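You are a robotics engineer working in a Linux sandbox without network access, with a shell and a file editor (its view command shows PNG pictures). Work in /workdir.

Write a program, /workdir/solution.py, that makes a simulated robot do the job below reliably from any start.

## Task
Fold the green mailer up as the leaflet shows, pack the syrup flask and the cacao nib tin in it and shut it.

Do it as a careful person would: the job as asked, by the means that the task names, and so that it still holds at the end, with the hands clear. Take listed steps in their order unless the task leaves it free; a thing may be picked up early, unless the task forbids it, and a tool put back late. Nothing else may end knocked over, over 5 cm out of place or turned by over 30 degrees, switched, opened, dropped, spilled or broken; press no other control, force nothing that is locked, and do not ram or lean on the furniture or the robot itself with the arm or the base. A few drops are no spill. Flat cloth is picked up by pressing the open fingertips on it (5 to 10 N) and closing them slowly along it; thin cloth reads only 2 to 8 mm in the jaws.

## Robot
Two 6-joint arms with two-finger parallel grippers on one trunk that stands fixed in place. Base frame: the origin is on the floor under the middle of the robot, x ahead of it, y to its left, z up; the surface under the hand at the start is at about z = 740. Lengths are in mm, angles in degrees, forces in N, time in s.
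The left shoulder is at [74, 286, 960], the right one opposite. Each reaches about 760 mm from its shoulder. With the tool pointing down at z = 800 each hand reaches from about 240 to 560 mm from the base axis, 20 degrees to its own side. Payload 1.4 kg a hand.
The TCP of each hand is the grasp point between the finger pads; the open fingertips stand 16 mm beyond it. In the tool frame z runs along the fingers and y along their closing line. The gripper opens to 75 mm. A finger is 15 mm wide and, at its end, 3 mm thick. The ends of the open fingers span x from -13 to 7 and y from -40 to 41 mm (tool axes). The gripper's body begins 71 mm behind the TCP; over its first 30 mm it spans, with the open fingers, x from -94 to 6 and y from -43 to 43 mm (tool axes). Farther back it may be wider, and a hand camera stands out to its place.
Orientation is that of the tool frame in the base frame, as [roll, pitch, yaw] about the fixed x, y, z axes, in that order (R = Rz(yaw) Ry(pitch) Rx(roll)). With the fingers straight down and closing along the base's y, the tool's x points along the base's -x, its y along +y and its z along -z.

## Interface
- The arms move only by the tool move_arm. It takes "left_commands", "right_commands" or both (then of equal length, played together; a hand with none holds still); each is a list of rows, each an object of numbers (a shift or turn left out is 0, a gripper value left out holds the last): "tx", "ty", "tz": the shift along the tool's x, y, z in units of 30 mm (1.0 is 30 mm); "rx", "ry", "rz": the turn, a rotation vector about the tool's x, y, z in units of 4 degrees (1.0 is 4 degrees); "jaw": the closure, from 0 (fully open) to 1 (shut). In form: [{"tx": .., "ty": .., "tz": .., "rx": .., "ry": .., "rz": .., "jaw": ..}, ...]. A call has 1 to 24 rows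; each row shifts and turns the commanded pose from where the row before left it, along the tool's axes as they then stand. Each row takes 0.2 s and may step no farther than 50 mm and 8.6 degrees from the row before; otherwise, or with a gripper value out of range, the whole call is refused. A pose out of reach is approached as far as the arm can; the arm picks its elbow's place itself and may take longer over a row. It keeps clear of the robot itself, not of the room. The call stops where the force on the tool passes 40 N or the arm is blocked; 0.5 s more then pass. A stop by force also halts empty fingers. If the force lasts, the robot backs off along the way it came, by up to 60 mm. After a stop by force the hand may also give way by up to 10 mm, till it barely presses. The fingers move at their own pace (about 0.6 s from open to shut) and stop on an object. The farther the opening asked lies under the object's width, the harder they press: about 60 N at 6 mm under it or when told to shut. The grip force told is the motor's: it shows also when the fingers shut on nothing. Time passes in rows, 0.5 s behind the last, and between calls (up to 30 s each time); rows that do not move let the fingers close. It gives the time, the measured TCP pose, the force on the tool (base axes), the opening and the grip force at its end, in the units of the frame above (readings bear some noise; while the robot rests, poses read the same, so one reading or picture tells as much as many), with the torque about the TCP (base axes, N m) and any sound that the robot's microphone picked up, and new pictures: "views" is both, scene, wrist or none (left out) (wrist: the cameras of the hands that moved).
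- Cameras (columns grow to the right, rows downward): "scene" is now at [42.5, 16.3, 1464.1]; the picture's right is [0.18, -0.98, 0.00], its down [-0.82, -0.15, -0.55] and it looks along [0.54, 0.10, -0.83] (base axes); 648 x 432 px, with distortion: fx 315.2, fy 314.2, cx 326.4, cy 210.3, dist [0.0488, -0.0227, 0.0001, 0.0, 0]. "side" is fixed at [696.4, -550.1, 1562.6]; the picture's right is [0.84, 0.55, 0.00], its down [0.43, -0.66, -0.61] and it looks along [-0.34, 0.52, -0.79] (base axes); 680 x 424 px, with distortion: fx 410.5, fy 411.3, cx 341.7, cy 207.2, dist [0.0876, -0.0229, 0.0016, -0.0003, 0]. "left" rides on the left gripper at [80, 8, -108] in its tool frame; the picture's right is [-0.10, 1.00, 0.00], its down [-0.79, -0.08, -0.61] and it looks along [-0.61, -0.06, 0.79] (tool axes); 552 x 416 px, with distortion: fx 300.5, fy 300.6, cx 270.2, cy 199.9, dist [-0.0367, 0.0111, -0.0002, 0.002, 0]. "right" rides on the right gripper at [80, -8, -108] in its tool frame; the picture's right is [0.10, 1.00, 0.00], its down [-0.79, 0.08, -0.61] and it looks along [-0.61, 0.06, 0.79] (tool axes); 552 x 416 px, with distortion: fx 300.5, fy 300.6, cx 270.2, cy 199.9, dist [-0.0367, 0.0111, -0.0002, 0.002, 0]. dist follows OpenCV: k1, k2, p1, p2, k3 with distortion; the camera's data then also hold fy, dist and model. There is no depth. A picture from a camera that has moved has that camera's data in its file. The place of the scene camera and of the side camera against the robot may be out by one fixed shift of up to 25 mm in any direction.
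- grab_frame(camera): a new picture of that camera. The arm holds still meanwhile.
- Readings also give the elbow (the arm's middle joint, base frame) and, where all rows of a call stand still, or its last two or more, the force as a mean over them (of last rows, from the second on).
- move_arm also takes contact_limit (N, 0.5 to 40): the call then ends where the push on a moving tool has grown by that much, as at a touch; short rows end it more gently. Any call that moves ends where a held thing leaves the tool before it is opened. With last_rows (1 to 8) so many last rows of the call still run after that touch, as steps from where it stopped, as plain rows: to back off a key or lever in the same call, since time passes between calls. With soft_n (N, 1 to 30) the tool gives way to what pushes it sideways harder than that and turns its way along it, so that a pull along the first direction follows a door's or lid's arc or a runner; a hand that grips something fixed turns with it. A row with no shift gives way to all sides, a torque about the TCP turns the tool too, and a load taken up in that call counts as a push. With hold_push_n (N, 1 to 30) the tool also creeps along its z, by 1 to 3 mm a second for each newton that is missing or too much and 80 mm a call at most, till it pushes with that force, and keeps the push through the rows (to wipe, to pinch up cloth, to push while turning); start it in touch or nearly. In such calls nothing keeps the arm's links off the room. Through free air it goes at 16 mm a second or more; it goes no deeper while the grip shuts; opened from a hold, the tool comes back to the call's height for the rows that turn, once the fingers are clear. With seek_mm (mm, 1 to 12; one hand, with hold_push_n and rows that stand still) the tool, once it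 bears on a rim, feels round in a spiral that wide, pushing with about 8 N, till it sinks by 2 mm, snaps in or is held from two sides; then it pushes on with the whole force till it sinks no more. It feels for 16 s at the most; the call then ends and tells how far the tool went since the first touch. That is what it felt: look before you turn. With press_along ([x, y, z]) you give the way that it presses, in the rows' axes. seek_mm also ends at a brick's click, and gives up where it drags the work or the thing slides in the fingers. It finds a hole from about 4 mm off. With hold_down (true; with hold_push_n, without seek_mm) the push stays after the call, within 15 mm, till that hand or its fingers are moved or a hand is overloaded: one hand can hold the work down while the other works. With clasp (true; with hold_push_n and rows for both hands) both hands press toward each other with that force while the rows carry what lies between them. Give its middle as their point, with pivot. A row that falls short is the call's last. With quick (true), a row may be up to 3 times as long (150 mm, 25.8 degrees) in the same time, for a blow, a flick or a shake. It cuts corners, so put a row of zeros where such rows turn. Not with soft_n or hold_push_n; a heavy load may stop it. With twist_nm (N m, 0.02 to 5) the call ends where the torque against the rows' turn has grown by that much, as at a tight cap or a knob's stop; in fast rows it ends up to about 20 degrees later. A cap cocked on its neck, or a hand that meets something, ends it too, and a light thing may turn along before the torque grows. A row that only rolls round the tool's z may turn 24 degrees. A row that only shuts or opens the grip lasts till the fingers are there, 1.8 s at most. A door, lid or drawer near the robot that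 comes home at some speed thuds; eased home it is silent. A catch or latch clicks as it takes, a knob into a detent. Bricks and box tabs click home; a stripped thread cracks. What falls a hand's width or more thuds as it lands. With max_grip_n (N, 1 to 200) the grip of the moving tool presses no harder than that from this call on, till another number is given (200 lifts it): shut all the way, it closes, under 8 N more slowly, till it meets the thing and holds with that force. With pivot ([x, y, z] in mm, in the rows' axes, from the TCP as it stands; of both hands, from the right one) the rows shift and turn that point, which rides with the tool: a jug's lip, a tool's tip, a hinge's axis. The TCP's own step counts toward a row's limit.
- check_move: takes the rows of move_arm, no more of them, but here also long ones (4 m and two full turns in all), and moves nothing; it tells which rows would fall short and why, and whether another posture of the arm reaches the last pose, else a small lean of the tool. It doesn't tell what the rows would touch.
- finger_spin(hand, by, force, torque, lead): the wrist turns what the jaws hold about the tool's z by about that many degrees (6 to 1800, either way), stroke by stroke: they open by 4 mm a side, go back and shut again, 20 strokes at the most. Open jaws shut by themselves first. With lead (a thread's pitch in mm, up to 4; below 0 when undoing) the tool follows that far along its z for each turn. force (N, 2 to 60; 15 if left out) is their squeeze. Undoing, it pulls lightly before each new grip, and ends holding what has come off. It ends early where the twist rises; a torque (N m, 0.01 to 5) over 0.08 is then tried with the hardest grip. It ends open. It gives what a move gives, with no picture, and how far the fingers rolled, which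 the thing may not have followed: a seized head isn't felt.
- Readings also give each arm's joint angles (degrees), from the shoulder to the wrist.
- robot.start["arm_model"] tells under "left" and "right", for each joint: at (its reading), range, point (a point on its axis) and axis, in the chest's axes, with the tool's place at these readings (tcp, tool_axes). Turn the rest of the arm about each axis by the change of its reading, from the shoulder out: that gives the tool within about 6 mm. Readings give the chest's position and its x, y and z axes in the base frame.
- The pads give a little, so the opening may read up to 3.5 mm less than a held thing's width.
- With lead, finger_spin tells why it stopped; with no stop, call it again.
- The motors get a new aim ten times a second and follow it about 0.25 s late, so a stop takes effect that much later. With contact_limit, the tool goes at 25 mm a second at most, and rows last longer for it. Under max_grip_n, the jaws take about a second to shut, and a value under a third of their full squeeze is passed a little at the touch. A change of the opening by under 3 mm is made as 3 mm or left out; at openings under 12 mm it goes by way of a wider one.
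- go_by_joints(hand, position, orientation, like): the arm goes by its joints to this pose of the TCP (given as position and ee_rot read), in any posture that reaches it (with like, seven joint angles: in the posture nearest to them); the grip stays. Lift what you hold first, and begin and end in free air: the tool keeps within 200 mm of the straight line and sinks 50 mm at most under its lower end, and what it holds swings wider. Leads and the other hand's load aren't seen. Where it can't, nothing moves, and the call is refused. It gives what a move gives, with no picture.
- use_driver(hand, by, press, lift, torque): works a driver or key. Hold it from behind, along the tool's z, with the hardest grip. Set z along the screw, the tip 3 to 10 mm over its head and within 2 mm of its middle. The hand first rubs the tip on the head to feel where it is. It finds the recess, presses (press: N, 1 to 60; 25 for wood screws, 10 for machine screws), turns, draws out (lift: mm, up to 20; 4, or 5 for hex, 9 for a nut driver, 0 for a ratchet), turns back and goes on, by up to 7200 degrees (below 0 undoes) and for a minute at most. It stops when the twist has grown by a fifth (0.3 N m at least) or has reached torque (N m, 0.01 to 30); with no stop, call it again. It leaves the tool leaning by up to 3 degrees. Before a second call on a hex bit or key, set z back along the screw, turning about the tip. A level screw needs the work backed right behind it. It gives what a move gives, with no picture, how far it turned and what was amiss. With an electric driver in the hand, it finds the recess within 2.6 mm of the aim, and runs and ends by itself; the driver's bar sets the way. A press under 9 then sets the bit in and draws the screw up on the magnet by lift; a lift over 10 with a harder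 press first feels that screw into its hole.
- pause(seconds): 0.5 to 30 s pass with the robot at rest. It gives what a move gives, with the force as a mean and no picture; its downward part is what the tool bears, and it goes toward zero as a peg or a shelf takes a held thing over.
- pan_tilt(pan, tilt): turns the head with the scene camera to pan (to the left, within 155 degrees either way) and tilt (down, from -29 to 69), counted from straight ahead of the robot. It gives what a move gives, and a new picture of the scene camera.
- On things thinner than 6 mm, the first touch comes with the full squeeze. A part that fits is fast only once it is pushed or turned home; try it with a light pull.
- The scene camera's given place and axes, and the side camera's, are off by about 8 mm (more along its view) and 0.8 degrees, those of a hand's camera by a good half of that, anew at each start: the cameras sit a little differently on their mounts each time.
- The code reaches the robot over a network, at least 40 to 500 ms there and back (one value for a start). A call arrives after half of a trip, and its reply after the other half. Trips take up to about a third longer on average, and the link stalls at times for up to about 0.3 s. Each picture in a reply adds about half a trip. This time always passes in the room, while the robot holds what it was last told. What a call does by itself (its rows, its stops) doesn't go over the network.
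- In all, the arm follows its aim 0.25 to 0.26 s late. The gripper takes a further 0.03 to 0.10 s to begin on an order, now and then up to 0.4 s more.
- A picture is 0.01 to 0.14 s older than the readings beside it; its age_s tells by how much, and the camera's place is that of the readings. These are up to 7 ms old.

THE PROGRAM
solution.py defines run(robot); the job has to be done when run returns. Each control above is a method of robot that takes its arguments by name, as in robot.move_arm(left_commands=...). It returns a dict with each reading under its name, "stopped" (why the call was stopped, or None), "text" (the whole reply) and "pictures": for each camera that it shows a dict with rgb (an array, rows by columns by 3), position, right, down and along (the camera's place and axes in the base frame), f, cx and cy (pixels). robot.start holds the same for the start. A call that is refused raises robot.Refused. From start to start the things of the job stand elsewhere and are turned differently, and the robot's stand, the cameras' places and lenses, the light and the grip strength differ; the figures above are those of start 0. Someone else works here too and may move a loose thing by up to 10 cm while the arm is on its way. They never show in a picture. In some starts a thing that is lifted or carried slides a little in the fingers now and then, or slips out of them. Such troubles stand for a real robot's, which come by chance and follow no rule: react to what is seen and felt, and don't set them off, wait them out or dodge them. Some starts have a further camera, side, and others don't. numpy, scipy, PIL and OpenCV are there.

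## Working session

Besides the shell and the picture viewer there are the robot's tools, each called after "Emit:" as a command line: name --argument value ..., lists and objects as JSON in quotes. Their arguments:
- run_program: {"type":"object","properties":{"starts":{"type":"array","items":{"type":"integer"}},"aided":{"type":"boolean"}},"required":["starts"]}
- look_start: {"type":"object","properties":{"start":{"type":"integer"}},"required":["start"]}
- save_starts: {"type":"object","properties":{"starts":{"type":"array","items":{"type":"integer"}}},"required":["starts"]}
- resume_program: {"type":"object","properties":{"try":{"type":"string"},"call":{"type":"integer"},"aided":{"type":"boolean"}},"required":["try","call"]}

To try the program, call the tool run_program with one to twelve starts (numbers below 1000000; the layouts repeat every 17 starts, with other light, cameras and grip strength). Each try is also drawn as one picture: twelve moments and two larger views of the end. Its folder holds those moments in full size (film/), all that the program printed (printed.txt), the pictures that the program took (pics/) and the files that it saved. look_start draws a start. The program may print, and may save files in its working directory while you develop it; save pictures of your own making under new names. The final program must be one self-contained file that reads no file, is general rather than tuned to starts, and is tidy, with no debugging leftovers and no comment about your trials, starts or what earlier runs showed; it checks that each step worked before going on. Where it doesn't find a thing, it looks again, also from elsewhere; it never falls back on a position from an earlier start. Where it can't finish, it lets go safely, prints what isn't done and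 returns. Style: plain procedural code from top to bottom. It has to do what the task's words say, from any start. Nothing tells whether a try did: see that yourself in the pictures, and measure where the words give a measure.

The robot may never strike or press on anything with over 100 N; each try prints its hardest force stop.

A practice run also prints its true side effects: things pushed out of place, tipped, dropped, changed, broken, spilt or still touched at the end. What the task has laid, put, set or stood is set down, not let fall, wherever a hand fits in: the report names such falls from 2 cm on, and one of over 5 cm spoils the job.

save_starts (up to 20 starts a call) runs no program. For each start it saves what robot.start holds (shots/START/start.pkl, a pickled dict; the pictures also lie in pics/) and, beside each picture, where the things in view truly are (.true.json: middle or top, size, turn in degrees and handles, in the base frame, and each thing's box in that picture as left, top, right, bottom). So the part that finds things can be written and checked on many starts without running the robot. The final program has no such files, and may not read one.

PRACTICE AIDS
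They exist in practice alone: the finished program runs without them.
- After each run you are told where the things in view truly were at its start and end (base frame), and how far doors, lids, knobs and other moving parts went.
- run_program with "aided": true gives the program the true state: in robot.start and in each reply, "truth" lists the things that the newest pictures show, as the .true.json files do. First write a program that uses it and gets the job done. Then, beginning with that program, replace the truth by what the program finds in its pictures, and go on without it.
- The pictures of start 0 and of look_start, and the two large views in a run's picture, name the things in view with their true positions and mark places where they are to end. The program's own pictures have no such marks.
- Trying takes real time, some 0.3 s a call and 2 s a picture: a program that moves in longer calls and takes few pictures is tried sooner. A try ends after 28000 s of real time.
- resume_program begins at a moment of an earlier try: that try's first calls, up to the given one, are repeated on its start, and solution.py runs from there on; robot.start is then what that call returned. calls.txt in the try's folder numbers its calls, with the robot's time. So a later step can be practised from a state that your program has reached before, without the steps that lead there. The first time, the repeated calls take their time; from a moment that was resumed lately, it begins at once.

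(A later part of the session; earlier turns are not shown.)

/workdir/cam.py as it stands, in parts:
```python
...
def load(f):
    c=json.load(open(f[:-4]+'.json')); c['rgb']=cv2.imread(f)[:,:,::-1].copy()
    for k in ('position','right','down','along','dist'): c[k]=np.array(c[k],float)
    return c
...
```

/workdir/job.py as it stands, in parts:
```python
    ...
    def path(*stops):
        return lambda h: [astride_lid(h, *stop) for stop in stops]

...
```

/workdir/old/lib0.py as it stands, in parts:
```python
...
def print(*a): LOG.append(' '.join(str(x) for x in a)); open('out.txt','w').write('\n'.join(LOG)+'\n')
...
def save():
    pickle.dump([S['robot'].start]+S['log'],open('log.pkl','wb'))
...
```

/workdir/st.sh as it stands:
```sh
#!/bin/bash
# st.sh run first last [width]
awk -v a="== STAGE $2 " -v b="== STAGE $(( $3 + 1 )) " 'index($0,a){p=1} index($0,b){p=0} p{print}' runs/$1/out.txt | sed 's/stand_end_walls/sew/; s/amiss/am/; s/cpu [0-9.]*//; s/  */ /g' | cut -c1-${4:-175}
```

```bash
cd /workdir; grep -c 'passed its limit' runs/0[456]*_start*/out.txt | grep -v ':0'; grep -h 'passed its limit' runs/0[45]*_start*/out.txt | grep -v WITHDRAW | cut -c1-150; echo; ./st.sh 061_start195 9 9 150 | grep -B8 -A22 'sink_tabs:606' | grep -v withdraw: | head -40; echo; ./st.sh 061_start197 9 9 130 | head -16; ./st.sh 061_start193 14 14 150 | grep -E 'SURVEY|SIDE|RESULT|shut_lid' | cut -c1-150
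```

```text
runs/046_start1/out.txt:3
runs/046_start5/out.txt:1
runs/047_start1/out.txt:3
runs/047_start10/out.txt:2
runs/047_start13/out.txt:2
runs/047_start2/out.txt:2
runs/047_start5/out.txt:5
runs/050_start102/out.txt:1
runs/051_start186/out.txt:9
runs/061_start195/out.txt:2
runs/061_start196/out.txt:2
runs/061_start197/out.txt:2
218 t483 hold:322 r(34 -45 61) lag(7 35 -21) F(0 -1 2) o30 | box=(361 -69 741 -85 0) Rlin=75 back=77 front=76 Rbe=147 Rwal=95 Rfe=145 !! stopped in ro
263 t653 withdraw:727 r(97 -20 7) lag(-5 4 2) F(2 -1 1) o26 | box=(371 3 741 -92 0) Rtop=74 !! stopped in row 1 (right hand): the force on the tool pa
169 t395 scoop:215 l(-247 -8 1) lag(4 3 -1) F(0 -1 0) o40 | box=(381 8 742 -87 0) !! stopped in row 3 (left hand): the force on the tool passed its li
159 t374 wrap:473 r(87 -31 86) lag(9 17 -73) F(0 0 3) o44 | box=(358 -1 741 -90 0) Rtop=66 front=82 !! stopped in row 7 (right hand): the force on the
128 t319 hold:334 l(-89 -48 5) lag(43 45 -2) F(-1 -1 3) o30 |  !! stopped in row 9 (left hand): the force on the tool passed its limit at 41 N (the re
161 t380 wrap:473 r(96 -30 75) lag(0 16 -62) F(-1 0 2) o38 | box=(367 2 741 -90 0) Rlin=32 Rtop=66 front=82 !! stopped in row 8 (right hand): the forc
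159 t414 wrap:473 r(91 -24 82) lag(5 10 -69) F(0 -1 3) o35 | box=(373 4 741 -89 0) front=82 Rtop=65 Rlin=30 !! stopped in row 8 (right hand): the forc
253 t597 wrap:473 r(91 -23 82) lag(5 9 -69) F(1 0 3) o35 | box=(374 15 741 -92 0) front=82 Rlin=31 !! stopped in row 8 (right hand): the force on the 
233 t464 withdraw:879 l(-93 -19 8) lag(10 9 8) F(0 -1 1) o25 | box=(359 -2 742 -89 0) Llin=102 Ltop=77 !! stopped in row 2 (left hand): the force on t
213 t447 sink_tabs:570 l(-86 47 77) lag(-4 -55 -64) F(-2 0 1) o0 | box=(379 -7 742 -95 0) !! stopped in row 6 (left hand): the force on the tool passe
214 t450 sink_tabs:570 l(-86 50 77) lag(-4 -58 -64) F(0 0 4) o0 | box=(380 -7 742 -95 0) !! stopped in row 12 (left hand): the force on the tool passe
215 t452 sink_tabs:572 l(-85 51 77) lag(-5 -59 -64) F(1 -1 3) o0 | box=(381 -7 742 -96 0) !! stopped in row 6 (left hand): the force on the tool passe
216 t454 sink_tabs:572 l(-85 54 77) lag(-5 -62 -64) F(0 0 2) o0 | box=(382 -7 741 -97 0) !! stopped in row 6 (left hand): the force on the tool passed
217 t456 sink_tabs:572 l(-84 58 78) lag(-6 -66 -65) F(-1 0 2) o0 | box=(383 -7 742 -97 0) !! stopped in row 6 (left hand): the force on the tool passe
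218 t458 sink_tabs:572 l(-81 61 78) lag(-9 -69 -65) F(-1 0 2) o0 | box=(384 -7 742 -98 0) lid=-4 !! stopped in row 8 (left hand): the force on the too
219 t460 sink_tabs:572 l(-80 64 78) lag(-10 -72 -65) F(0 0 1) o0 | box=(385 -7 742 -98 0) !! stopped in row 7 (left hand): the force on the tool passe
227 t480 roll_wall:592 l(-97 -16 77) lag(7 8 -64) F(0 1 1) o36 | box=(387 -15 742 -100 0) Llin=69 Ltop=49 Lbe=85 Lfe=88 !! stopped in row 11 (left han

201 t410 wrap:578 l(-97 -21 50) lag(-1 7 5) F(-1 -1 2) o58 | box=(378 5 741 -89 0) Llin=17 Ltop=100
202 t412 wrap:582 l(-94 -14 13) lag(-2 0 0) F(1 -1 3) o35 | Llin=58
203 t413 wrap:583 l(-95 -15 13) lag(-1 1 0) F(0 -1 -1) o35 | 
204 t415 wrap:586 l(-89 -14 14) lag(-2 0 -1) F(1 -1 2) o8 | box=(379 4 741 -89 0) Llin=107 Ltop=73
205 t417 sink_tabs:603 l(-87 -15 12) lag(-4 1 1) F(3 3 18) o8.4 g41 | 
206 t419 sink_tabs:605 l(-87 -15 12) lag(-4 1 1) F(2 1 19) o8.4 g41 | 
207 t420 sink_tabs:605 l(-87 -15 12) lag(-4 1 1) F(2 1 19) o8.4 g40 | 
208 t422 sink_tabs:605 l(-87 -14 12) lag(-4 0 1) F(2 2 19) o8.4 g40 | 
209 t423 sink_tabs:606 l(-93 -19 8) lag(3 11 7) F(0 -1 0) o29.6 g0 | box=(379 4 742 -89 0) Llin=103 Ltop=77 !! stopped in row 2 (left hand): the force
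 WITHDRAW stopped in row 2 (left hand): the force on the tool passed its limit at 40 N (the readings are from after the stop); the commanded pose is n
211 
217 t432 RESEAT left (-2 1 -2) (1 1 0) (0 0 -1) (0 0 0) None
223 t440 RESEAT right (0 -1 -1) (0 1 0) (0 0 -1) (0 0 0) None
224 SURVEY close_left_wall:670 (377 6 -89) true (379 4 741 -89 0) am 0.00 Lwal 89/90 Ltop 62/78 Llin 56/101 back 88/88 front 87/88 Lfe 95/90 Lbe 90/90
225 t444 seat_wall:615 l(-67 -1 101) lag(1 -2 -1) F(0 2 0) o0 | 
226 t448 seat_wall:616 l(-73 0 63) lag(7 -3 9) F(0 2 22) o0 | box=(379 4 742 -89 0) Llin=88 Ltop=92 !! click, click
227 t451 seat_wall:617 l(-149 -11 129) lag(-1 1 1) F(0 -1 -1) o0 | box=(379 4 741 -89 0)
228 t453 park:21 l(-335 -79 196) lag(-1 -3 -1) F(0 3 1) o0 | 
229 SURVEY close_left_wall:674 (373 6 -89) true (379 4 741 -89 0) am 0.00 Lwal 89/90 Ltop 39/91 Llin 66/88 | 
== RESULT 9 close_left_wall True | box=(379 4 741 -89 0) syrup=(345 429 751 63 0) cacao=(439 -423 750 -27 0) Llin=88 Ltop=91 Lbe=90 Lwal=90 Lwin=-1 ba

== STAGE 9 close_left_wall call 195 t 437.7 real 660
196 SURVEY close_left_wall:670 (372 6 -89) true (357 1 741 -91 0) am 0.00 Lwal -2/0 Ltop 4/0 Llin 2/0 back 88/88 front 89/90 Lfe 8
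197 t442 close_left_wall:675 r(90 -7 39) lag(0 -1 -3) F(-1 -1 1) o44 | 
198 t444 close_left_wall:676 r(91 -8 38) lag(-1 0 -2) F(0 0 0) o9 | box=(357 0 742 -91 0)
199 t445 close_left_wall:677 r(90 -5 41) lag(0 -3 -5) F(0 1 13) o9 | 
200 t448 scoop:223 l(-243 -4 21) lag(-1 -1 -1) F(0 -1 2) o40 | 
201 t450 scoop:225 l(-243 -7 1) lag(0 2 -3) F(-2 -1 7) o40 | 
202 t452 scoop:227 l(-235 -7 14) lag(0 2 3) F(-3 1 0) o40 | Lwal=3 Ltop=2 Llin=2
203 t455 scoop:229 l(-244 -7 2) lag(0 2 -1) F(0 0 1) o40 | box=(359 0 742 -91 0) Lwal=0 !! stopped in row 8 (left hand): the force
 WITHDRAW stopped in row 8 (left hand): the force on the tool passed its limit at 40 N (the readings are from after the stop); the
205 
206 t457 withdraw:937 l(-227 1 12) lag(0 0 0) F(1 0 0) o40 | 
207 t459 withdraw:938 l(-227 1 12) lag(0 0 0) F(0 0 0) o40 | 
208 t461 withdraw:939 l(-256 -5 77) lag(1 1 3) F(1 0 0) o40 | 
209 t462 withdraw:940 l(-256 -7 160) lag(0 3 5) F(1 -1 0) o40 | 
210 t464 withdraw:942 l(-335 -77 193) lag(1 -2 2) F(-1 0 0) o40 | box=(358 0 742 -91 0)
== STAGE 14 shut_lid call 326 t 590.0 real 963
327 SURVEY shut_lid:915 (379 1 -92) true (376 1 741 -92 0) am 0.00 | 
339 t610 shut_lid:919 r(-3 -13 79) lag(0 -9 -10) F(2 2 16) o66 | box=(360 -2 741 -93 0) syrup=(388 -7 754 -93 0) lid=91 tuck=88
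340 t612 shut_lid:922 r(1 -29 142) lag(-4 7 8) F(0 0 -1) o66 | box=(360 -1 741 -93 0) syrup=(388 -6 754 -93 0)
342 SURVEY shut_lid:924 (361 -1 -93) true (360 -1 741 -93 0) am 0.00 tuck 90/88 | 
345 SIDE 92 true 91 88 place (357 3 -93) am 0.06
== RESULT 14 shut_lid False | box=(360 -1 741 -93 0) syrup=(388 -6 754 -93 0) cacao=(373 -402 750 5 0) Rlin=89 Rfe=90 Rtop=91 Rwal=90 Rbe=90 front=89 
346 SURVEY shut_lid:912 (361 -1 -93) true (360 -1 741 -93 0) am 0.04 lid 92/91 tuck 88/88 | 
349 SIDE 92 true 91 88 place (358 3 -93) am 0.06
350 t637 shut_lid:918 r(2 -28 110) lag(-5 6 0) F(1 2 1) o66 | 
351 t639 shut_lid:919 r(7 -32 76) lag(-10 10 -7) F(4 1 21) o65 | 
352 t641 shut_lid:922 r(-1 -28 146) lag(-2 6 4) F(-1 2 0) o66 | box=(360 0 741 -93 0) syrup=(389 -5 754 -93 0)
354 SURVEY shut_lid:924 (362 1 -93) true (360 0 741 -93 0) am 0.04 tuck 90/88 | 
357 SIDE 92 true 91 88 place (359 3 -94) am 0.06
== RESULT 14 shut_lid True | box=(360 0 741 -93 0) syrup=(389 -5 754 -93 0) cacao=(373 -402 750 5 0) Rlin=89 Rfe=90 Rtop=91 Rwal=90 Rbe=90 front=89 Ll
```

```bash
cd /workdir; for n in 191 192 194 198 199 200 201 202 193 195 197; do grep -h 'fold_front_wall:31[46]' runs/061_start$n/out.txt | cut -c1-130 | tail -1; done; ./st.sh 061_start196 3 3 170 | awk '/^8[3-9]|^9[0-9]|^1[0-3][0-9]|WITHDRAW/' | grep -E 'SURVEY|WITHDRAW|drag|take_front|lift_blank' | cut -c1-150 | head -30; ls runs/061_start196/pics | head -50 | tr '\n' ' '
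```

```text
70 t162 fold_front_wall:316 l(-10 20 -2) lag(-11 18 4) F(4 0 5) o2 | box=(396 25 742 -45 0) front=88
87 t191 fold_front_wall:316 l(-5 -19 2) lag(-16 16 -1) F(2 -2 8) o2 | box=(393 27 741 -44 0) front=88
76 t169 fold_front_wall:316 l(-14 27 1) lag(-14 16 0) F(4 -1 7) o2 | box=(392 30 741 -45 0) front=88
95 t210 fold_front_wall:316 l(-17 -26 -2) lag(-8 18 4) F(2 0 8) o2 | box=(372 35 742 -44 0) Lwal=0 Ltop=0 Llin=0 front=89
79 t188 fold_front_wall:316 l(-16 -28 -2) lag(-11 14 3) F(4 1 6) o2 | box=(386 31 742 -45 0) front=88
79 t172 fold_front_wall:316 l(-6 -36 -1) lag(-12 13 2) F(0 -3 8) o2 | box=(399 31 741 -44 0) front=88
76 t183 fold_front_wall:316 l(-20 -8 1) lag(-14 12 1) F(1 -4 9) o2 | box=(384 34 742 -45 0) front=88
77 t164 fold_front_wall:316 l(-12 -34 1) lag(-13 18 1) F(4 0 5) o2 | box=(393 34 742 -43 0) front=89
79 t158 fold_front_wall:316 l(-14 1 3) lag(-16 14 -1) F(3 -1 9) o2 | box=(386 29 742 -45 0) front=89
79 t164 fold_front_wall:316 l(-16 -31 0) lag(-9 14 2) F(4 -1 6) o2 | box=(397 30 742 -45 0) front=88
95 t213 fold_front_wall:316 l(-9 -35 0) lag(-16 17 1) F(3 0 8) o2 | box=(370 21 741 -46 0) Lwal=0 front=89
 WITHDRAW stopped in row 10 (left hand): the force on the tool passed its limit at 40 N (the readings are from after the stop); the commanded pose is 
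84 SURVEY straighten:176 (419 47 -48) true (402 40 741 -45 0) am 0.16 | 
85 t171 drag:140 l(-150 2 105) lag(0 -2 -2) F(2 1 0) o0 r(152 -3 104) lag(-2 3 -1) F(0 -3 1) o0 | 
86 t172 drag:141 l(-147 2 18) lag(-3 -2 0) F(0 0 2) o0 r(150 -2 21) lag(0 2 -4) F(0 -1 1) o0 | 
87 t174 drag:142 l(-146 2 6) lag(-4 -2 -3) F(-2 -2 10) o0 r(153 3 9) lag(-3 -3 -6) F(1 0 8) o0 | box=(402 40 742 -45 0) Rlin=0 Rwal=0 Rtop=0
88 t178 drag:144 l(-115 19 6) lag(-10 -4 -3) F(-4 -3 6) o0 r(119 -151 7) lag(-5 -15 -5) F(1 5 9) o0 | box=(368 10 742 -73 0)
89 t179 drag:146 l(-110 19 7) lag(-25 -7 -4) F(0 -1 4) o0 r(116 -162 8) lag(-6 -19 -5) F(1 4 8) o0 | box=(365 7 742 -75 0)
90 t180 drag:146 l(-110 20 7) lag(-40 -12 -4) F(3 0 4) o0 r(115 -163 8) lag(-7 -21 -5) F(1 4 9) o0 | box=(364 6 741 -75 0)
91 t182 drag:147 l(-109 20 113) lag(-1 0 4) F(-3 -1 0) o0 r(114 -167 113) lag(2 4 5) F(0 -1 0) o0 | box=(363 6 741 -75 0) Rwal=2
93 SURVEY straighten:176 (385 8 -72) true (363 6 741 -75 0) am 0.15 | 
94 t191 drag:140 l(-154 1 102) lag(4 -1 1) F(2 0 0) o0 r(151 0 106) lag(-1 0 -3) F(1 -1 0) o0 | 
95 t193 drag:141 l(-148 4 20) lag(-2 -4 -2) F(0 -1 1) o0 r(149 3 21) lag(1 -3 -3) F(0 -1 1) o0 | 
96 t194 drag:142 l(-147 5 7) lag(-3 -5 -4) F(1 0 9) o0 r(149 5 6) lag(1 -5 -3) F(1 1 7) o0 | box=(363 6 742 -75 0) Rwal=0
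97 t197 drag:144 l(-146 10 4) lag(0 -2 -2) F(-1 -2 8) o0 r(146 -44 7) lag(0 -17 -4) F(0 5 8) o0 | box=(349 3 742 -84 0)
98 t198 drag:146 l(-143 12 6) lag(-3 -6 -3) F(-4 -4 9) o0 r(144 -62 7) lag(1 -16 -4) F(-1 4 8) o0 | box=(344 3 742 -86 0)
99 t200 drag:147 l(-143 13 113) lag(0 0 3) F(0 -1 -2) o0 r(144 -61 114) lag(0 0 3) F(0 0 0) o0 | box=(344 3 741 -87 0) Rwal=2
101 SURVEY straighten:176 (364 3 -84) true (344 3 741 -87 0) am 0.16 | 
102 t208 lift_blank:247 l(-1 0 40) lag(1 0 0) F(1 1 1) o66 | back=54
103 t210 lift_blank:248 l(2 3 9) lag(-2 -3 -4) F(1 2 17) o66 | box=(346 4 741 -87 0) back=48
110 t225 lift_blank:252 r(203 9 23) lag(-3 1 9) F(-1 0 -2) o40 | Rlin=11 Rtop=13
111 t226 lift_blank:253 r(204 11 26) lag(-3 -1 5) F(-1 -1 0) o2 | box=(348 4 741 -86 0) Rlin=6 Rtop=20
112 t230 lift_blank:259 l(-94 -109 332) lag(-3 1 0) F(1 0 2) o75 | box=(346 5 743 -86 1) Rtop=18
113 t233 lift_blank:260 r(170 -56 212) lag(-1 0 4) F(1 -1 -1) o2 | box=(274 23 910 -75 58) Rlin=-11 Rwal=-2 Rtop=-14
114 t236 take_front_wall:276 l(-81 -31 241) lag(6 2 0) F(-1 -1 3) o75 | box=(270 11 889 -72 62) Rlin=-14 front=65 Rwal=1 Rtop=-18
115 t238 take_front_wall:277 l(-87 -24 243) lag(14 1 4) F(-3 -1 0) o0 | box=(304 27 912 -86 55) Rlin=-8 Rtop=-10
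116 t239 take_front_wall:279 l(-80 -28 242) lag(6 -1 -1) F(-4 -1 0) o75 | box=(272 11 889 -72 62) Rlin=-13 Rtop=-18
117 t240 take_front_wall:276 l(-81 -32 242) lag(6 1 1) F(-1 -2 1) o75 | box=(272 10 889 -72 62) front=59
118 t242 take_front_wall:277 l(-89 -27 242) lag(16 2 7) F(-3 -2 1) o0 | box=(304 27 911 -86 55) Rlin=-8 front=61 Rtop=-11
119 t244 take_front_wall:279 l(-82 -31 243) lag(6 0 1) F(-1 0 2) o75 | box=(272 10 889 -72 62) Rlin=-13 Rtop=-19
120 t245 take_front_wall:276 l(-82 -36 246) lag(6 2 0) F(-2 -1 1) o75 | box=(274 11 890 -73 62) front=52
000_left.json 000_left.png 000_right.json 000_right.png 000_scene.json 000_scene.png 000_side.json 000_side.png 004_scene.json 004_scene.png 005_left.json 005_left.png 006_left.json 006_left.png 008_left.json 008_left.png 009_left.json 009_left.png 010_left.json 010_left.png 012_left.json 012_left.png 013_left.json 013_left.png 014_left.json 014_left.png 017_right.json 017_right.png 019_right.json 019_right.png 020_right.json 020_right.png 021_right.json 021_right.png 023_right.json 023_right.png 024_right.json 024_right.png 025_right.json 025_right.png 027_right.json 027_right.png 030_scene.json 030_scene.png 032_scene.json 032_scene.png 033_scene.json 033_scene.png 042_scene.json 042_scene.png 
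```

```bash
cd /workdir; cat rp.py | head -30; cat > /tmp/im.py <<'EOF'
import sys,re,glob,pickle,json,numpy as np,cv2,zlib,base64
from PIL import Image
sys.path.insert(0,'/workdir')
G={}; exec(''.join(open('/workdir/'+f).read() for f in ('arms.py','cams.py','mailer.py','eyes.py','job.py')),G)
tiles=[]
for d in sorted(glob.glob('/workdir/runs/061_start*')):
    if not glob.glob(d+'/s12.state'): continue
    rec=pickle.load(open(d+'/rec.pkl','rb')); out=d[-3:]
    row=[]
    for k in (10,11,12):
        c=pickle.loads(zlib.decompress(base64.b64decode(open(d+'/s%d.state'%k).read())))['calls']
        r=[r for r in rec if r['call']==c+1][0]
        rgb=np.array(Image.open(d+'/pics/%03d_scene.png'%(c+1)).convert('RGB')); pic=dict(r['picture'],rgb=rgb)
        v=G['View'](pic,r['pose'],G['balanced'](pic),None,None); place=r['out'][0]
        inside=np.zeros(rgb.shape[:2],np.uint8); poly=np.int32(G['block'](v,np.array([165,105,50.]),place)); cv2.fillConvexPoly(inside,poly,1)
        for n in G['ITEMS']:
            m=cv2.morphologyEx(G['item_mask'](v,n)&inside,cv2.MORPH_OPEN,np.ones((2,2),np.uint8))
            out+=' %s %.2f'%(n[0],m.sum()/cv2.contourArea(G['block'](v,G['ITEMS'][n],place)))
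        out+=' |'
        u,w=poly.mean(0).astype(int); row.append(cv2.resize(rgb[w-35:w+35,u-50:u+50],None,fx=2,fy=2,interpolation=cv2.INTER_CUBIC))
    tiles.append(np.hstack(row[1:])); print(out)
while len(tiles)%3: tiles.append(tiles[0]*0)
Image.fromarray(np.vstack([np.hstack(tiles[i:i+3]) for i in range(0,len(tiles),3)])).save('/workdir/v/in.png')
EOF
python3 /tmp/im.py
```

```text
"""replay of recorded fits: fits(run) -> (rec, view)"""
exec(open('ot.py').read())
def fits(run,calls=None):
    R=pickle.load(open('runs/%s/rec.pkl'%run,'rb'))
    files=[(f,json.load(open(f[:-4]+'.json'))) for f in sorted(glob.glob('runs/%s/pics/*.png'%run))]
    state(run,1); last=None; i=0
    for r in R:
        if r['call']!=last:
            j=i
            while j<len(files) and not (abs(files[j][1].get('age_s',-1)-r['picture'].get('age_s',0))<1e-6 and np.allclose(files[j][1]['along'],r['picture']['along'],atol=1e-3) and int(os.path.basename(files[j][0])[:3])>=r['call']-1): j+=1
            if j==len(files): continue
            i=j+1; f=files[j][0]; last=r['call']
        if calls and r['call'] not in calls: continue
        p=pic(f); v=view_of(p,r['pose'])
        yield r,v._replace(known=np.float32(np.unpackbits(r['known'])[:v.green.size].reshape(v.green.shape))),f
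def calls_of(run,pattern):
    return [int(l.split()[0]) for l in open('runs/%s/out.txt'%run) if re.search(pattern,l)]Traceback (most recent call last):
  File "/tmp/im.py", line 13, in <module>
    rgb=np.array(Image.open(d+'/pics/%03d_scene.png'%(c+1)).convert('RGB')); pic=dict(r['picture'],rgb=rgb)
                 ~~~~~~~~~~^^^^^^^^^^^^^^^^^^^^^^^^^^^^^^^^
    fp = builtins.open(filename, "rb")
FileNotFoundError: [Errno 2] No such file or directory: '/workdir/runs/061_start191/pics/206_scene.png'
```

View /workdir/v/in.png

```text
The path /workdir/v/in.png does not exist. Please provide a valid path.
```

```bash
cd /workdir; ls; wc -l arms.py cams.py mailer.py eyes.py job.py; cat /tmp/p1.py; cat arms.py
```

```text
__pycache__
arms.py
bak
cal.pkl
cam.py
cams.py
crop.py
d1.txt
d2.txt
dp.py
dry.py
drydir
eyes.py
harness.py
hooks
job.py
job0.py
job_built.py
mailer.py
mk.py
model.py
mont.py
obs.py
old
ot.py
pics
rp.py
runs
s8.sh
sc.py
sew.py
sew2.py
shots
sk.py
sm.sh
smoke.py
solution.py
st.sh
start0
t.py
truth.py
v
vt.py
  340 arms.py
  147 cams.py
   66 mailer.py
  177 eyes.py
 1005 job.py
 1735 total
import re
def sub(f,a,b,n=1):
    s=open(f).read(); assert s.count(a)>=1,(f,a); assert n==0 or s.count(a)==n,(f,a,s.count(a)); open(f,'w').write(s.replace(a,b))
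"""Folds the green mailer up, packs the syrup flask and the cacao nib tin in it and shuts it.

The mailer's axes have their origin under the middle of its base, x toward its right wall, y toward its lid and z up.
A crease has the angle 0 in the flat blank and 90 in the finished box. Units are mm, degrees and N.
"""
import re
from collections import namedtuple

import cv2
import numpy as np
from scipy.optimize import least_squares, minimize
from scipy.spatial.transform import Rotation

HANDS = ('left', 'right')
TABLE = 740.0
CARD = 2.8
# what is known so far of the robot, the mailer and the job
S = {}


class Setback(Exception):
    """A step did not go as meant."""


# ---------------------------------------------------------------- geometry

def vec(*a):
    return np.array(a, float)


def norm(v):
    return float(np.linalg.norm(v))


def unit(v):
    return np.asarray(v, float) / norm(v)


def rv(v):
    return cv2.Rodrigues(np.radians(np.asarray(v, float)))[0]


def rlog(R):
    return Rotation.from_matrix(R).as_rotvec(degrees=True)


def rot(axis, angle):
    a = np.radians(np.asarray(angle, float))
    i, j = (axis + 1) % 3, (axis + 2) % 3
    R = np.zeros(a.shape + (3, 3))
    R[..., axis, axis] = 1
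    R[..., i, i] = R[..., j, j] = np.cos(a)
    R[..., j, i] = np.sin(a)
    R[..., i, j] = -np.sin(a)
    return R


def frame(z, x):
    z = unit(z)
    x = unit(np.asarray(x, float) - z * (z @ x))
    return np.column_stack([x, np.cross(z, x), z])


def compose(a, b):
    return a[0] + a[1] @ b[0], a[1] @ b[1]


def invert(a):
    return -a[1].T @ a[0], a[1].T


def blend(a, b, f):
    return a[0] + (b[0] - a[0]) * f, a[1] @ rv(rlog(a[1].T @ b[1]) * f)


# ---------------------------------------------------------------- arms

DOWN = frame([0, 0, -1], vec(-1, 0, 0))
TIP = vec(44, 0, 182.3)
LIMITS = np.array([[-148, 173], [-88, 118], [2, 175], [-88, 88], [2, 178], [-118, 118]], float)
STIFFNESS = vec(80, 80, 80, 10, 10, 10)
# place and turn of a working point of the hand, the force and moment (N, N mm) that it exerts there,
# and that point from the fingertips
Spot = namedtuple('Spot', 'p R push point')
# joint offsets, sag per N m, shift of the arm's foot, shift and turn of its camera
ARM_MEAN = vec(0, 0, 0, 0, 0, 0, 0, .05, .3, .7, .5, 0, 0, 0, 0, 0, 0, 0, 0, 0, 0)
ARM_SPREAD = vec(1, 1, 2, 3, 3, 3, .01, .15, .3, .8, .8, .01, 7, 4, 3, 5, 5, 5, .4, .4, .4)


def side(hand):
    return 1 if hand == 'left' else -1


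def other(hand):
    return 'right' if hand == 'left' else 'left'


def spot(pose, push=(0, 0, 0), point=(0, 0, 0), twist=(0, 0, 0)):
    return Spot(vec(*pose[0]), pose[1], vec(*push, *twist), vec(*point))


def chain(hand, q):
    """Fingertip poses, joint places and joint axes for rows of joint angles."""
    s = side(hand)
    q = np.atleast_2d(q)
    links = [[60, 300 * s, 960], [20, 0, 0], [0, 0, 264], [-60, 0, 245], [0, 0, -74], [0, 0, 0]]
    signs = vec(-s, 1, 1, 1, s, s)
    angles = (q - [0, 0, 0, 180, 90, 0]) * signs
    p, R, places, axes = np.zeros((len(q), 3)), np.tile(np.eye(3), (len(q), 1, 1)), [], []
    for k, axis in enumerate((2, 1, 1, 1, 0, 2)):
        p = p + R @ vec(*links[k])
        R = R @ rot(axis, angles[:, k])
        places.append(p)
        axes.append(R[:, :, axis] * signs[k])
    R = R @ DOWN
    return p + R @ TIP, R, np.stack(places, 1), np.stack(axes, 1)


def ik(hand, pose):
    """Joint angles for a fingertip pose, and their margin to the limits."""
    s = side(hand)
    w = pose[0] - pose[1] @ TIP - [60, s * 300, 960]
    heading = np.degrees(np.arctan2(w[1], w[0]))
    M = rot(2, -heading) @ pose[1] @ DOWN.T
    pitch = np.arctan2(M[0, 2], M[2, 2])
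    swing = np.degrees(np.arcsin(np.clip(-M[1, 2], -1, 1)))
    roll = np.degrees(np.arctan2(M[1, 0], M[1, 1]))
    r, z = np.hypot(w[0], w[1]) - 20 + 74 * np.sin(pitch), w[2] + 74 * np.cos(pitch)
    fore, d = np.hypot(60, 245), np.hypot(r, z)
    bend = np.arccos(np.clip((d * d - 264 ** 2 - fore ** 2) / (528 * fore), -1, 1))
    upper = np.degrees(np.arctan2(r, z) - np.arctan2(fore * np.sin(bend), 264 + fore * np.cos(bend)))
    elbow = np.degrees(bend + np.arctan2(60, 245))
    q = vec(-s * heading, upper, elbow, np.degrees(pitch) + 180 - upper - elbow, 90 + s * swing, s * roll)
    return q, min((q - LIMITS[:, 0]).min(), (LIMITS[:, 1] - q).min(), (264 + fore - d) / 2)


def true_poses(hand, q, x):
    """Where the fingertips really are at the joint readings q, given the arm's errors x."""
    _, R, O, A = chain(hand, q)
    load = np.zeros((len(O), 6))
    masses = [(1.2, (O[:, 1] + O[:, 2]) / 2, 2), (1.0, (O[:, 2] + O[:, 3]) / 2, 3),
              (.45, .3 * O[:, 3] + .7 * O[:, 4], 4), (1.1, O[:, 4] + R @ vec(5, 0, 55), 6)]
    for mass, place, k in masses:
        load[:, :k] += (np.cross(place[:, None] - O, [0, 0, -.00981 * mass]) * A).sum(-1)[:, :k]
    p, R, _, _ = chain(hand, q + x[:6] + x[6:12] * load)
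    return p + x[12:15], R


def corrected(hand, pose, bend=0):
    """The true pose at a pose as read; bend is a further turn of the joints."""
    q = ik(hand, pose)[0]
    p0, R0, _, _ = chain(hand, q)
    p, R = true_poses(hand, q + bend, S['arm'][hand])
    return pose[0] + p[0] - p0[0], R[0] @ R0[0].T @ pose[1]


def commanded(hand, goal):
    """What to command so that the soft arm gets to a spot and pushes there as the spot says."""
    pose = goal.p - goal.R @ goal.point, goal.R
    guess = pose[0], rv(rlog(pose[1]))
    for _ in range(4):
        p, R = corrected(hand, guess)
        guess = guess[0] + pose[0] - p, guess[1] @ rv(rlog(R.T @ pose[1]))
    q = ik(hand, guess)[0]
    p0, R0, O, A = chain(hand, q)
    torque = ((np.cross(goal.p - O[0], goal.push[:3]) + goal.push[3:]) * A[0]).sum(1) / 1000
    p, R, _, _ = chain(hand, q + torque * (np.degrees(1 / STIFFNESS) + S['arm'][hand][6:12]))
    return guess[0] + p[0] - p0[0], R[0] @ R0[0].T @ guess[1]


def reading(hand, reply=None):
    reply = reply or S['reply']
    R = Rotation.from_euler('xyz', reply[hand + '_ee_rot'], degrees=True).as_matrix()
    return vec(*reply[hand + '_position']) + 16 * R[:, 2], R


def tip(hand):
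    """The true pose of the fingertips, with what the load bends beyond the motors."""
    pose = reading(hand)
    torque = STIFFNESS * np.radians(ik(hand, pose)[0] - ik(hand, S['command'][hand])[0])
    return corrected(hand, pose, torque * S['arm'][hand][6:12])


def here(hand):
    """The spot where the hand's working point is."""
    p, R = tip(hand)
    point = S['aim'][hand].point
    return Spot(p + R @ point, R, np.zeros(6), point)


def opening(hand):
    return S['reply'][hand + '_opening']


def rest_at_reading(hand):
    S['command'][hand], S['adrift'][hand] = reading(hand), True
    S['aim'][hand] = here(hand)


def reseat(hand):
    """Rows only add to the last command; where that is in doubt, give it anew as a whole pose, in free air."""
    (p, R), (q, Q) = S['command'][hand], reading(hand)
    if S['adrift'][hand] or norm(p - q) > 7 or norm(rlog(R.T @ Q)) > 2:
        try:
            S['reply'] = S['robot'].go_by_joints(
                hand=hand, position=(p - 16 * R[:, 2]).tolist(), like=list(S['reply'][hand + '_joint angles']),
                orientation=Rotation.from_matrix(R).as_euler('xyz', degrees=True).tolist())
            S['adrift'][hand] = False
        except S['robot'].Refused:
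            rest_at_reading(hand)


def begin(robot):
    S.update(robot=robot, reply=robot.start, command={}, adrift={}, moved=(), clicks=0)
    S['arm'] = {h: ARM_MEAN.copy() for h in HANDS}
    S['aim'] = {h: Spot(None, None, None, np.zeros(3)) for h in HANDS}
    for h in HANDS:
        rest_at_reading(h)


def between(a, b, f):
    return Spot(*blend(a, b, f), a.push + (b.push - a.push) * f, a.point + (b.point - a.point) * f)


def row_between(a, b):
    (p, R), (q, Q) = a, b
    step = np.r_[R.T @ (q - 16 * Q[:, 2] - p + 16 * R[:, 2]) / 30, rlog(R.T @ Q) / 4]
    return dict(zip(('tx', 'ty', 'tz', 'rx', 'ry', 'rz'), step.tolist()))


def play(spots, jaws, options):
    """One call of the arms: a row for each spot."""
    poses = {h: [S['command'][h]] + [commanded(h, goal) for goal in path] for h, path in spots.items()}
    rows = {h + '_commands': [dict(row_between(a, b), **jaw) for a, b, jaw in zip(way, way[1:], jaws[h])]
            for h, way in poses.items()}
    try:
        S['reply'] = reply = S['robot'].move_arm(**rows, **options)
    except S['robot'].Refused as refusal:
        raise Setback(str(refusal))
    S['moved'] = list(spots)
    S['clicks'] += str(reply.get('heard')).count('click')
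    short = re.search(r'(left|right) hand out of reach.*?row (\d+).*?short by ([\d.]+) mm', reply['text'])
    if reply['stopped']:
        for h in HANDS:
            rest_at_reading(h)
        raise Setback(reply['stopped'])
    for h, way in poses.items():
        k = int(short[2]) if short else len(spots[h])
        S['command'][h], S['aim'][h] = way[k], spots[h][k - 1]
        if short and h == short[1]:
            share = min(1, float(short[3]) / (norm(way[k][0] - way[k - 1][0]) + .1))
            S['command'][h], S['adrift'][h] = blend(way[k], way[k - 1], share), True
    if short and (k < len(spots[h]) - 1 or float(short[3]) > 8):
        raise Setback('a place is out of reach')


def move(paths, step=35.0, gap=None, gradual=False, rest=0, **options):
    """Take one hand or both through lists of spots, in step, and set the fingers' gap on the way."""
    paths = {h: [S['aim'][h]] + (path if isinstance(path, list) else [path]) for h, path in paths.items()}
    spots = {h: [] for h in paths}
    for k in range(1, max(map(len, paths.values()))):
        legs, n = {h: (path + path[-1:] * k)[k - 1:k + 1] for h, path in paths.items()}, 1
        for h, (a, b) in legs.items():
            c, d = commanded(h, a), commanded(h, b)
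            n = max(n, norm(b.p - a.p) / step, norm(d[0] - c[0]) / max(step, 15), norm(rlog(c[1].T @ d[1])) / 7)
        for h, (a, b) in legs.items():
            spots[h] += [between(a, b, f) for f in np.linspace(0, 1, int(np.ceil(n)) + 1)[1:]]
    count, jaws = max(map(len, spots.values())), {}
    for h, path in spots.items():
        path += path[-1:] * rest
        shares = np.minimum(1, np.arange(1, len(path) + 1) / (count if gradual else 1))
        jaws[h] = [{} if gap is None else {'jaw': float(np.clip(1 - (gap * f + opening(h) * (1 - f)) / 75, 0, 1))}
                   for f in shares]
    for k in range(0, count + rest, 24):
        play(*({h: rows[k:k + 24] for h, rows in table.items()} for table in (spots, jaws)), options)


def go(hand, *path, **options):
    move({hand: list(path)}, **options)


def insist(hand, *path, **options):
    """Go along a path, and on to its end if the arm stops on the way."""
    for way in (path, path[-1:]):
        try:
            return go(hand, *way, **options)
        except Setback:
            continue


def go_both(path_of, **options):
    move({h: path_of(h) for h in HANDS}, **options)


def shifted(goal, by):
    return goal._replace(p=goal.p + by)


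def slack(goal):
    return goal._replace(push=np.zeros(6))


def lag(hand, goal, mask=(1, 1, 1)):
    """What the hand lacks of a spot along those of the mailer's axes that the mask names."""
    return S['box'][1] @ (S['box'][1].T @ (goal.p - here(hand).p) * mask)


def make_up(hands, tolerance=3, tries=3, mask=(1, 1, 1)):
    """Shift the commands by what the hands still lack of their aims; gives the shifts."""
    goals, bias = {h: S['aim'][h] for h in hands}, {h: np.zeros(3) for h in hands}
    for _ in range(tries):
        lags = {h: lag(h, goals[h], mask) for h in hands}
        if max(map(norm, lags.values())) < tolerance:
            break
        if max(map(norm, lags.values())) > 30:
            raise Setback('something is in the way')
        bias = {h: bias[h] + lags[h] for h in hands}
        move({h: shifted(goals[h], bias[h]) for h in hands})
    return bias


def near(hand, *path, tolerance=3, tries=3, mask=(1, 1, 1), **options):
    """Go along a path and make up for the lag at its end; gives the shift that this took."""
    go(hand, *path, **options)
    return make_up([hand], tolerance, tries, mask)[hand]


def track(hand, *path, **options):
    """Go leg by leg, shifting the command by the lag of the legs before."""
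    bias = np.zeros(3)
    for goal in path:
        insist(hand, shifted(goal, bias), **options)
        bias = np.clip(bias + .8 * lag(hand, goal, (0, 1, 1)), -20, 20)


def swing(hand, goal):
    """A way to a spot along which the joints turn evenly."""
    a, b = (ik(hand, (g.p - g.R @ g.point, g.R))[0] for g in (S['aim'][hand], goal))
    legs = int(abs(a - b).max() / 25) + 1
    return [spot(pose) for pose in zip(*chain(hand, np.linspace(a, b, legs + 1))[:2])][1:-1] + [goal]
```

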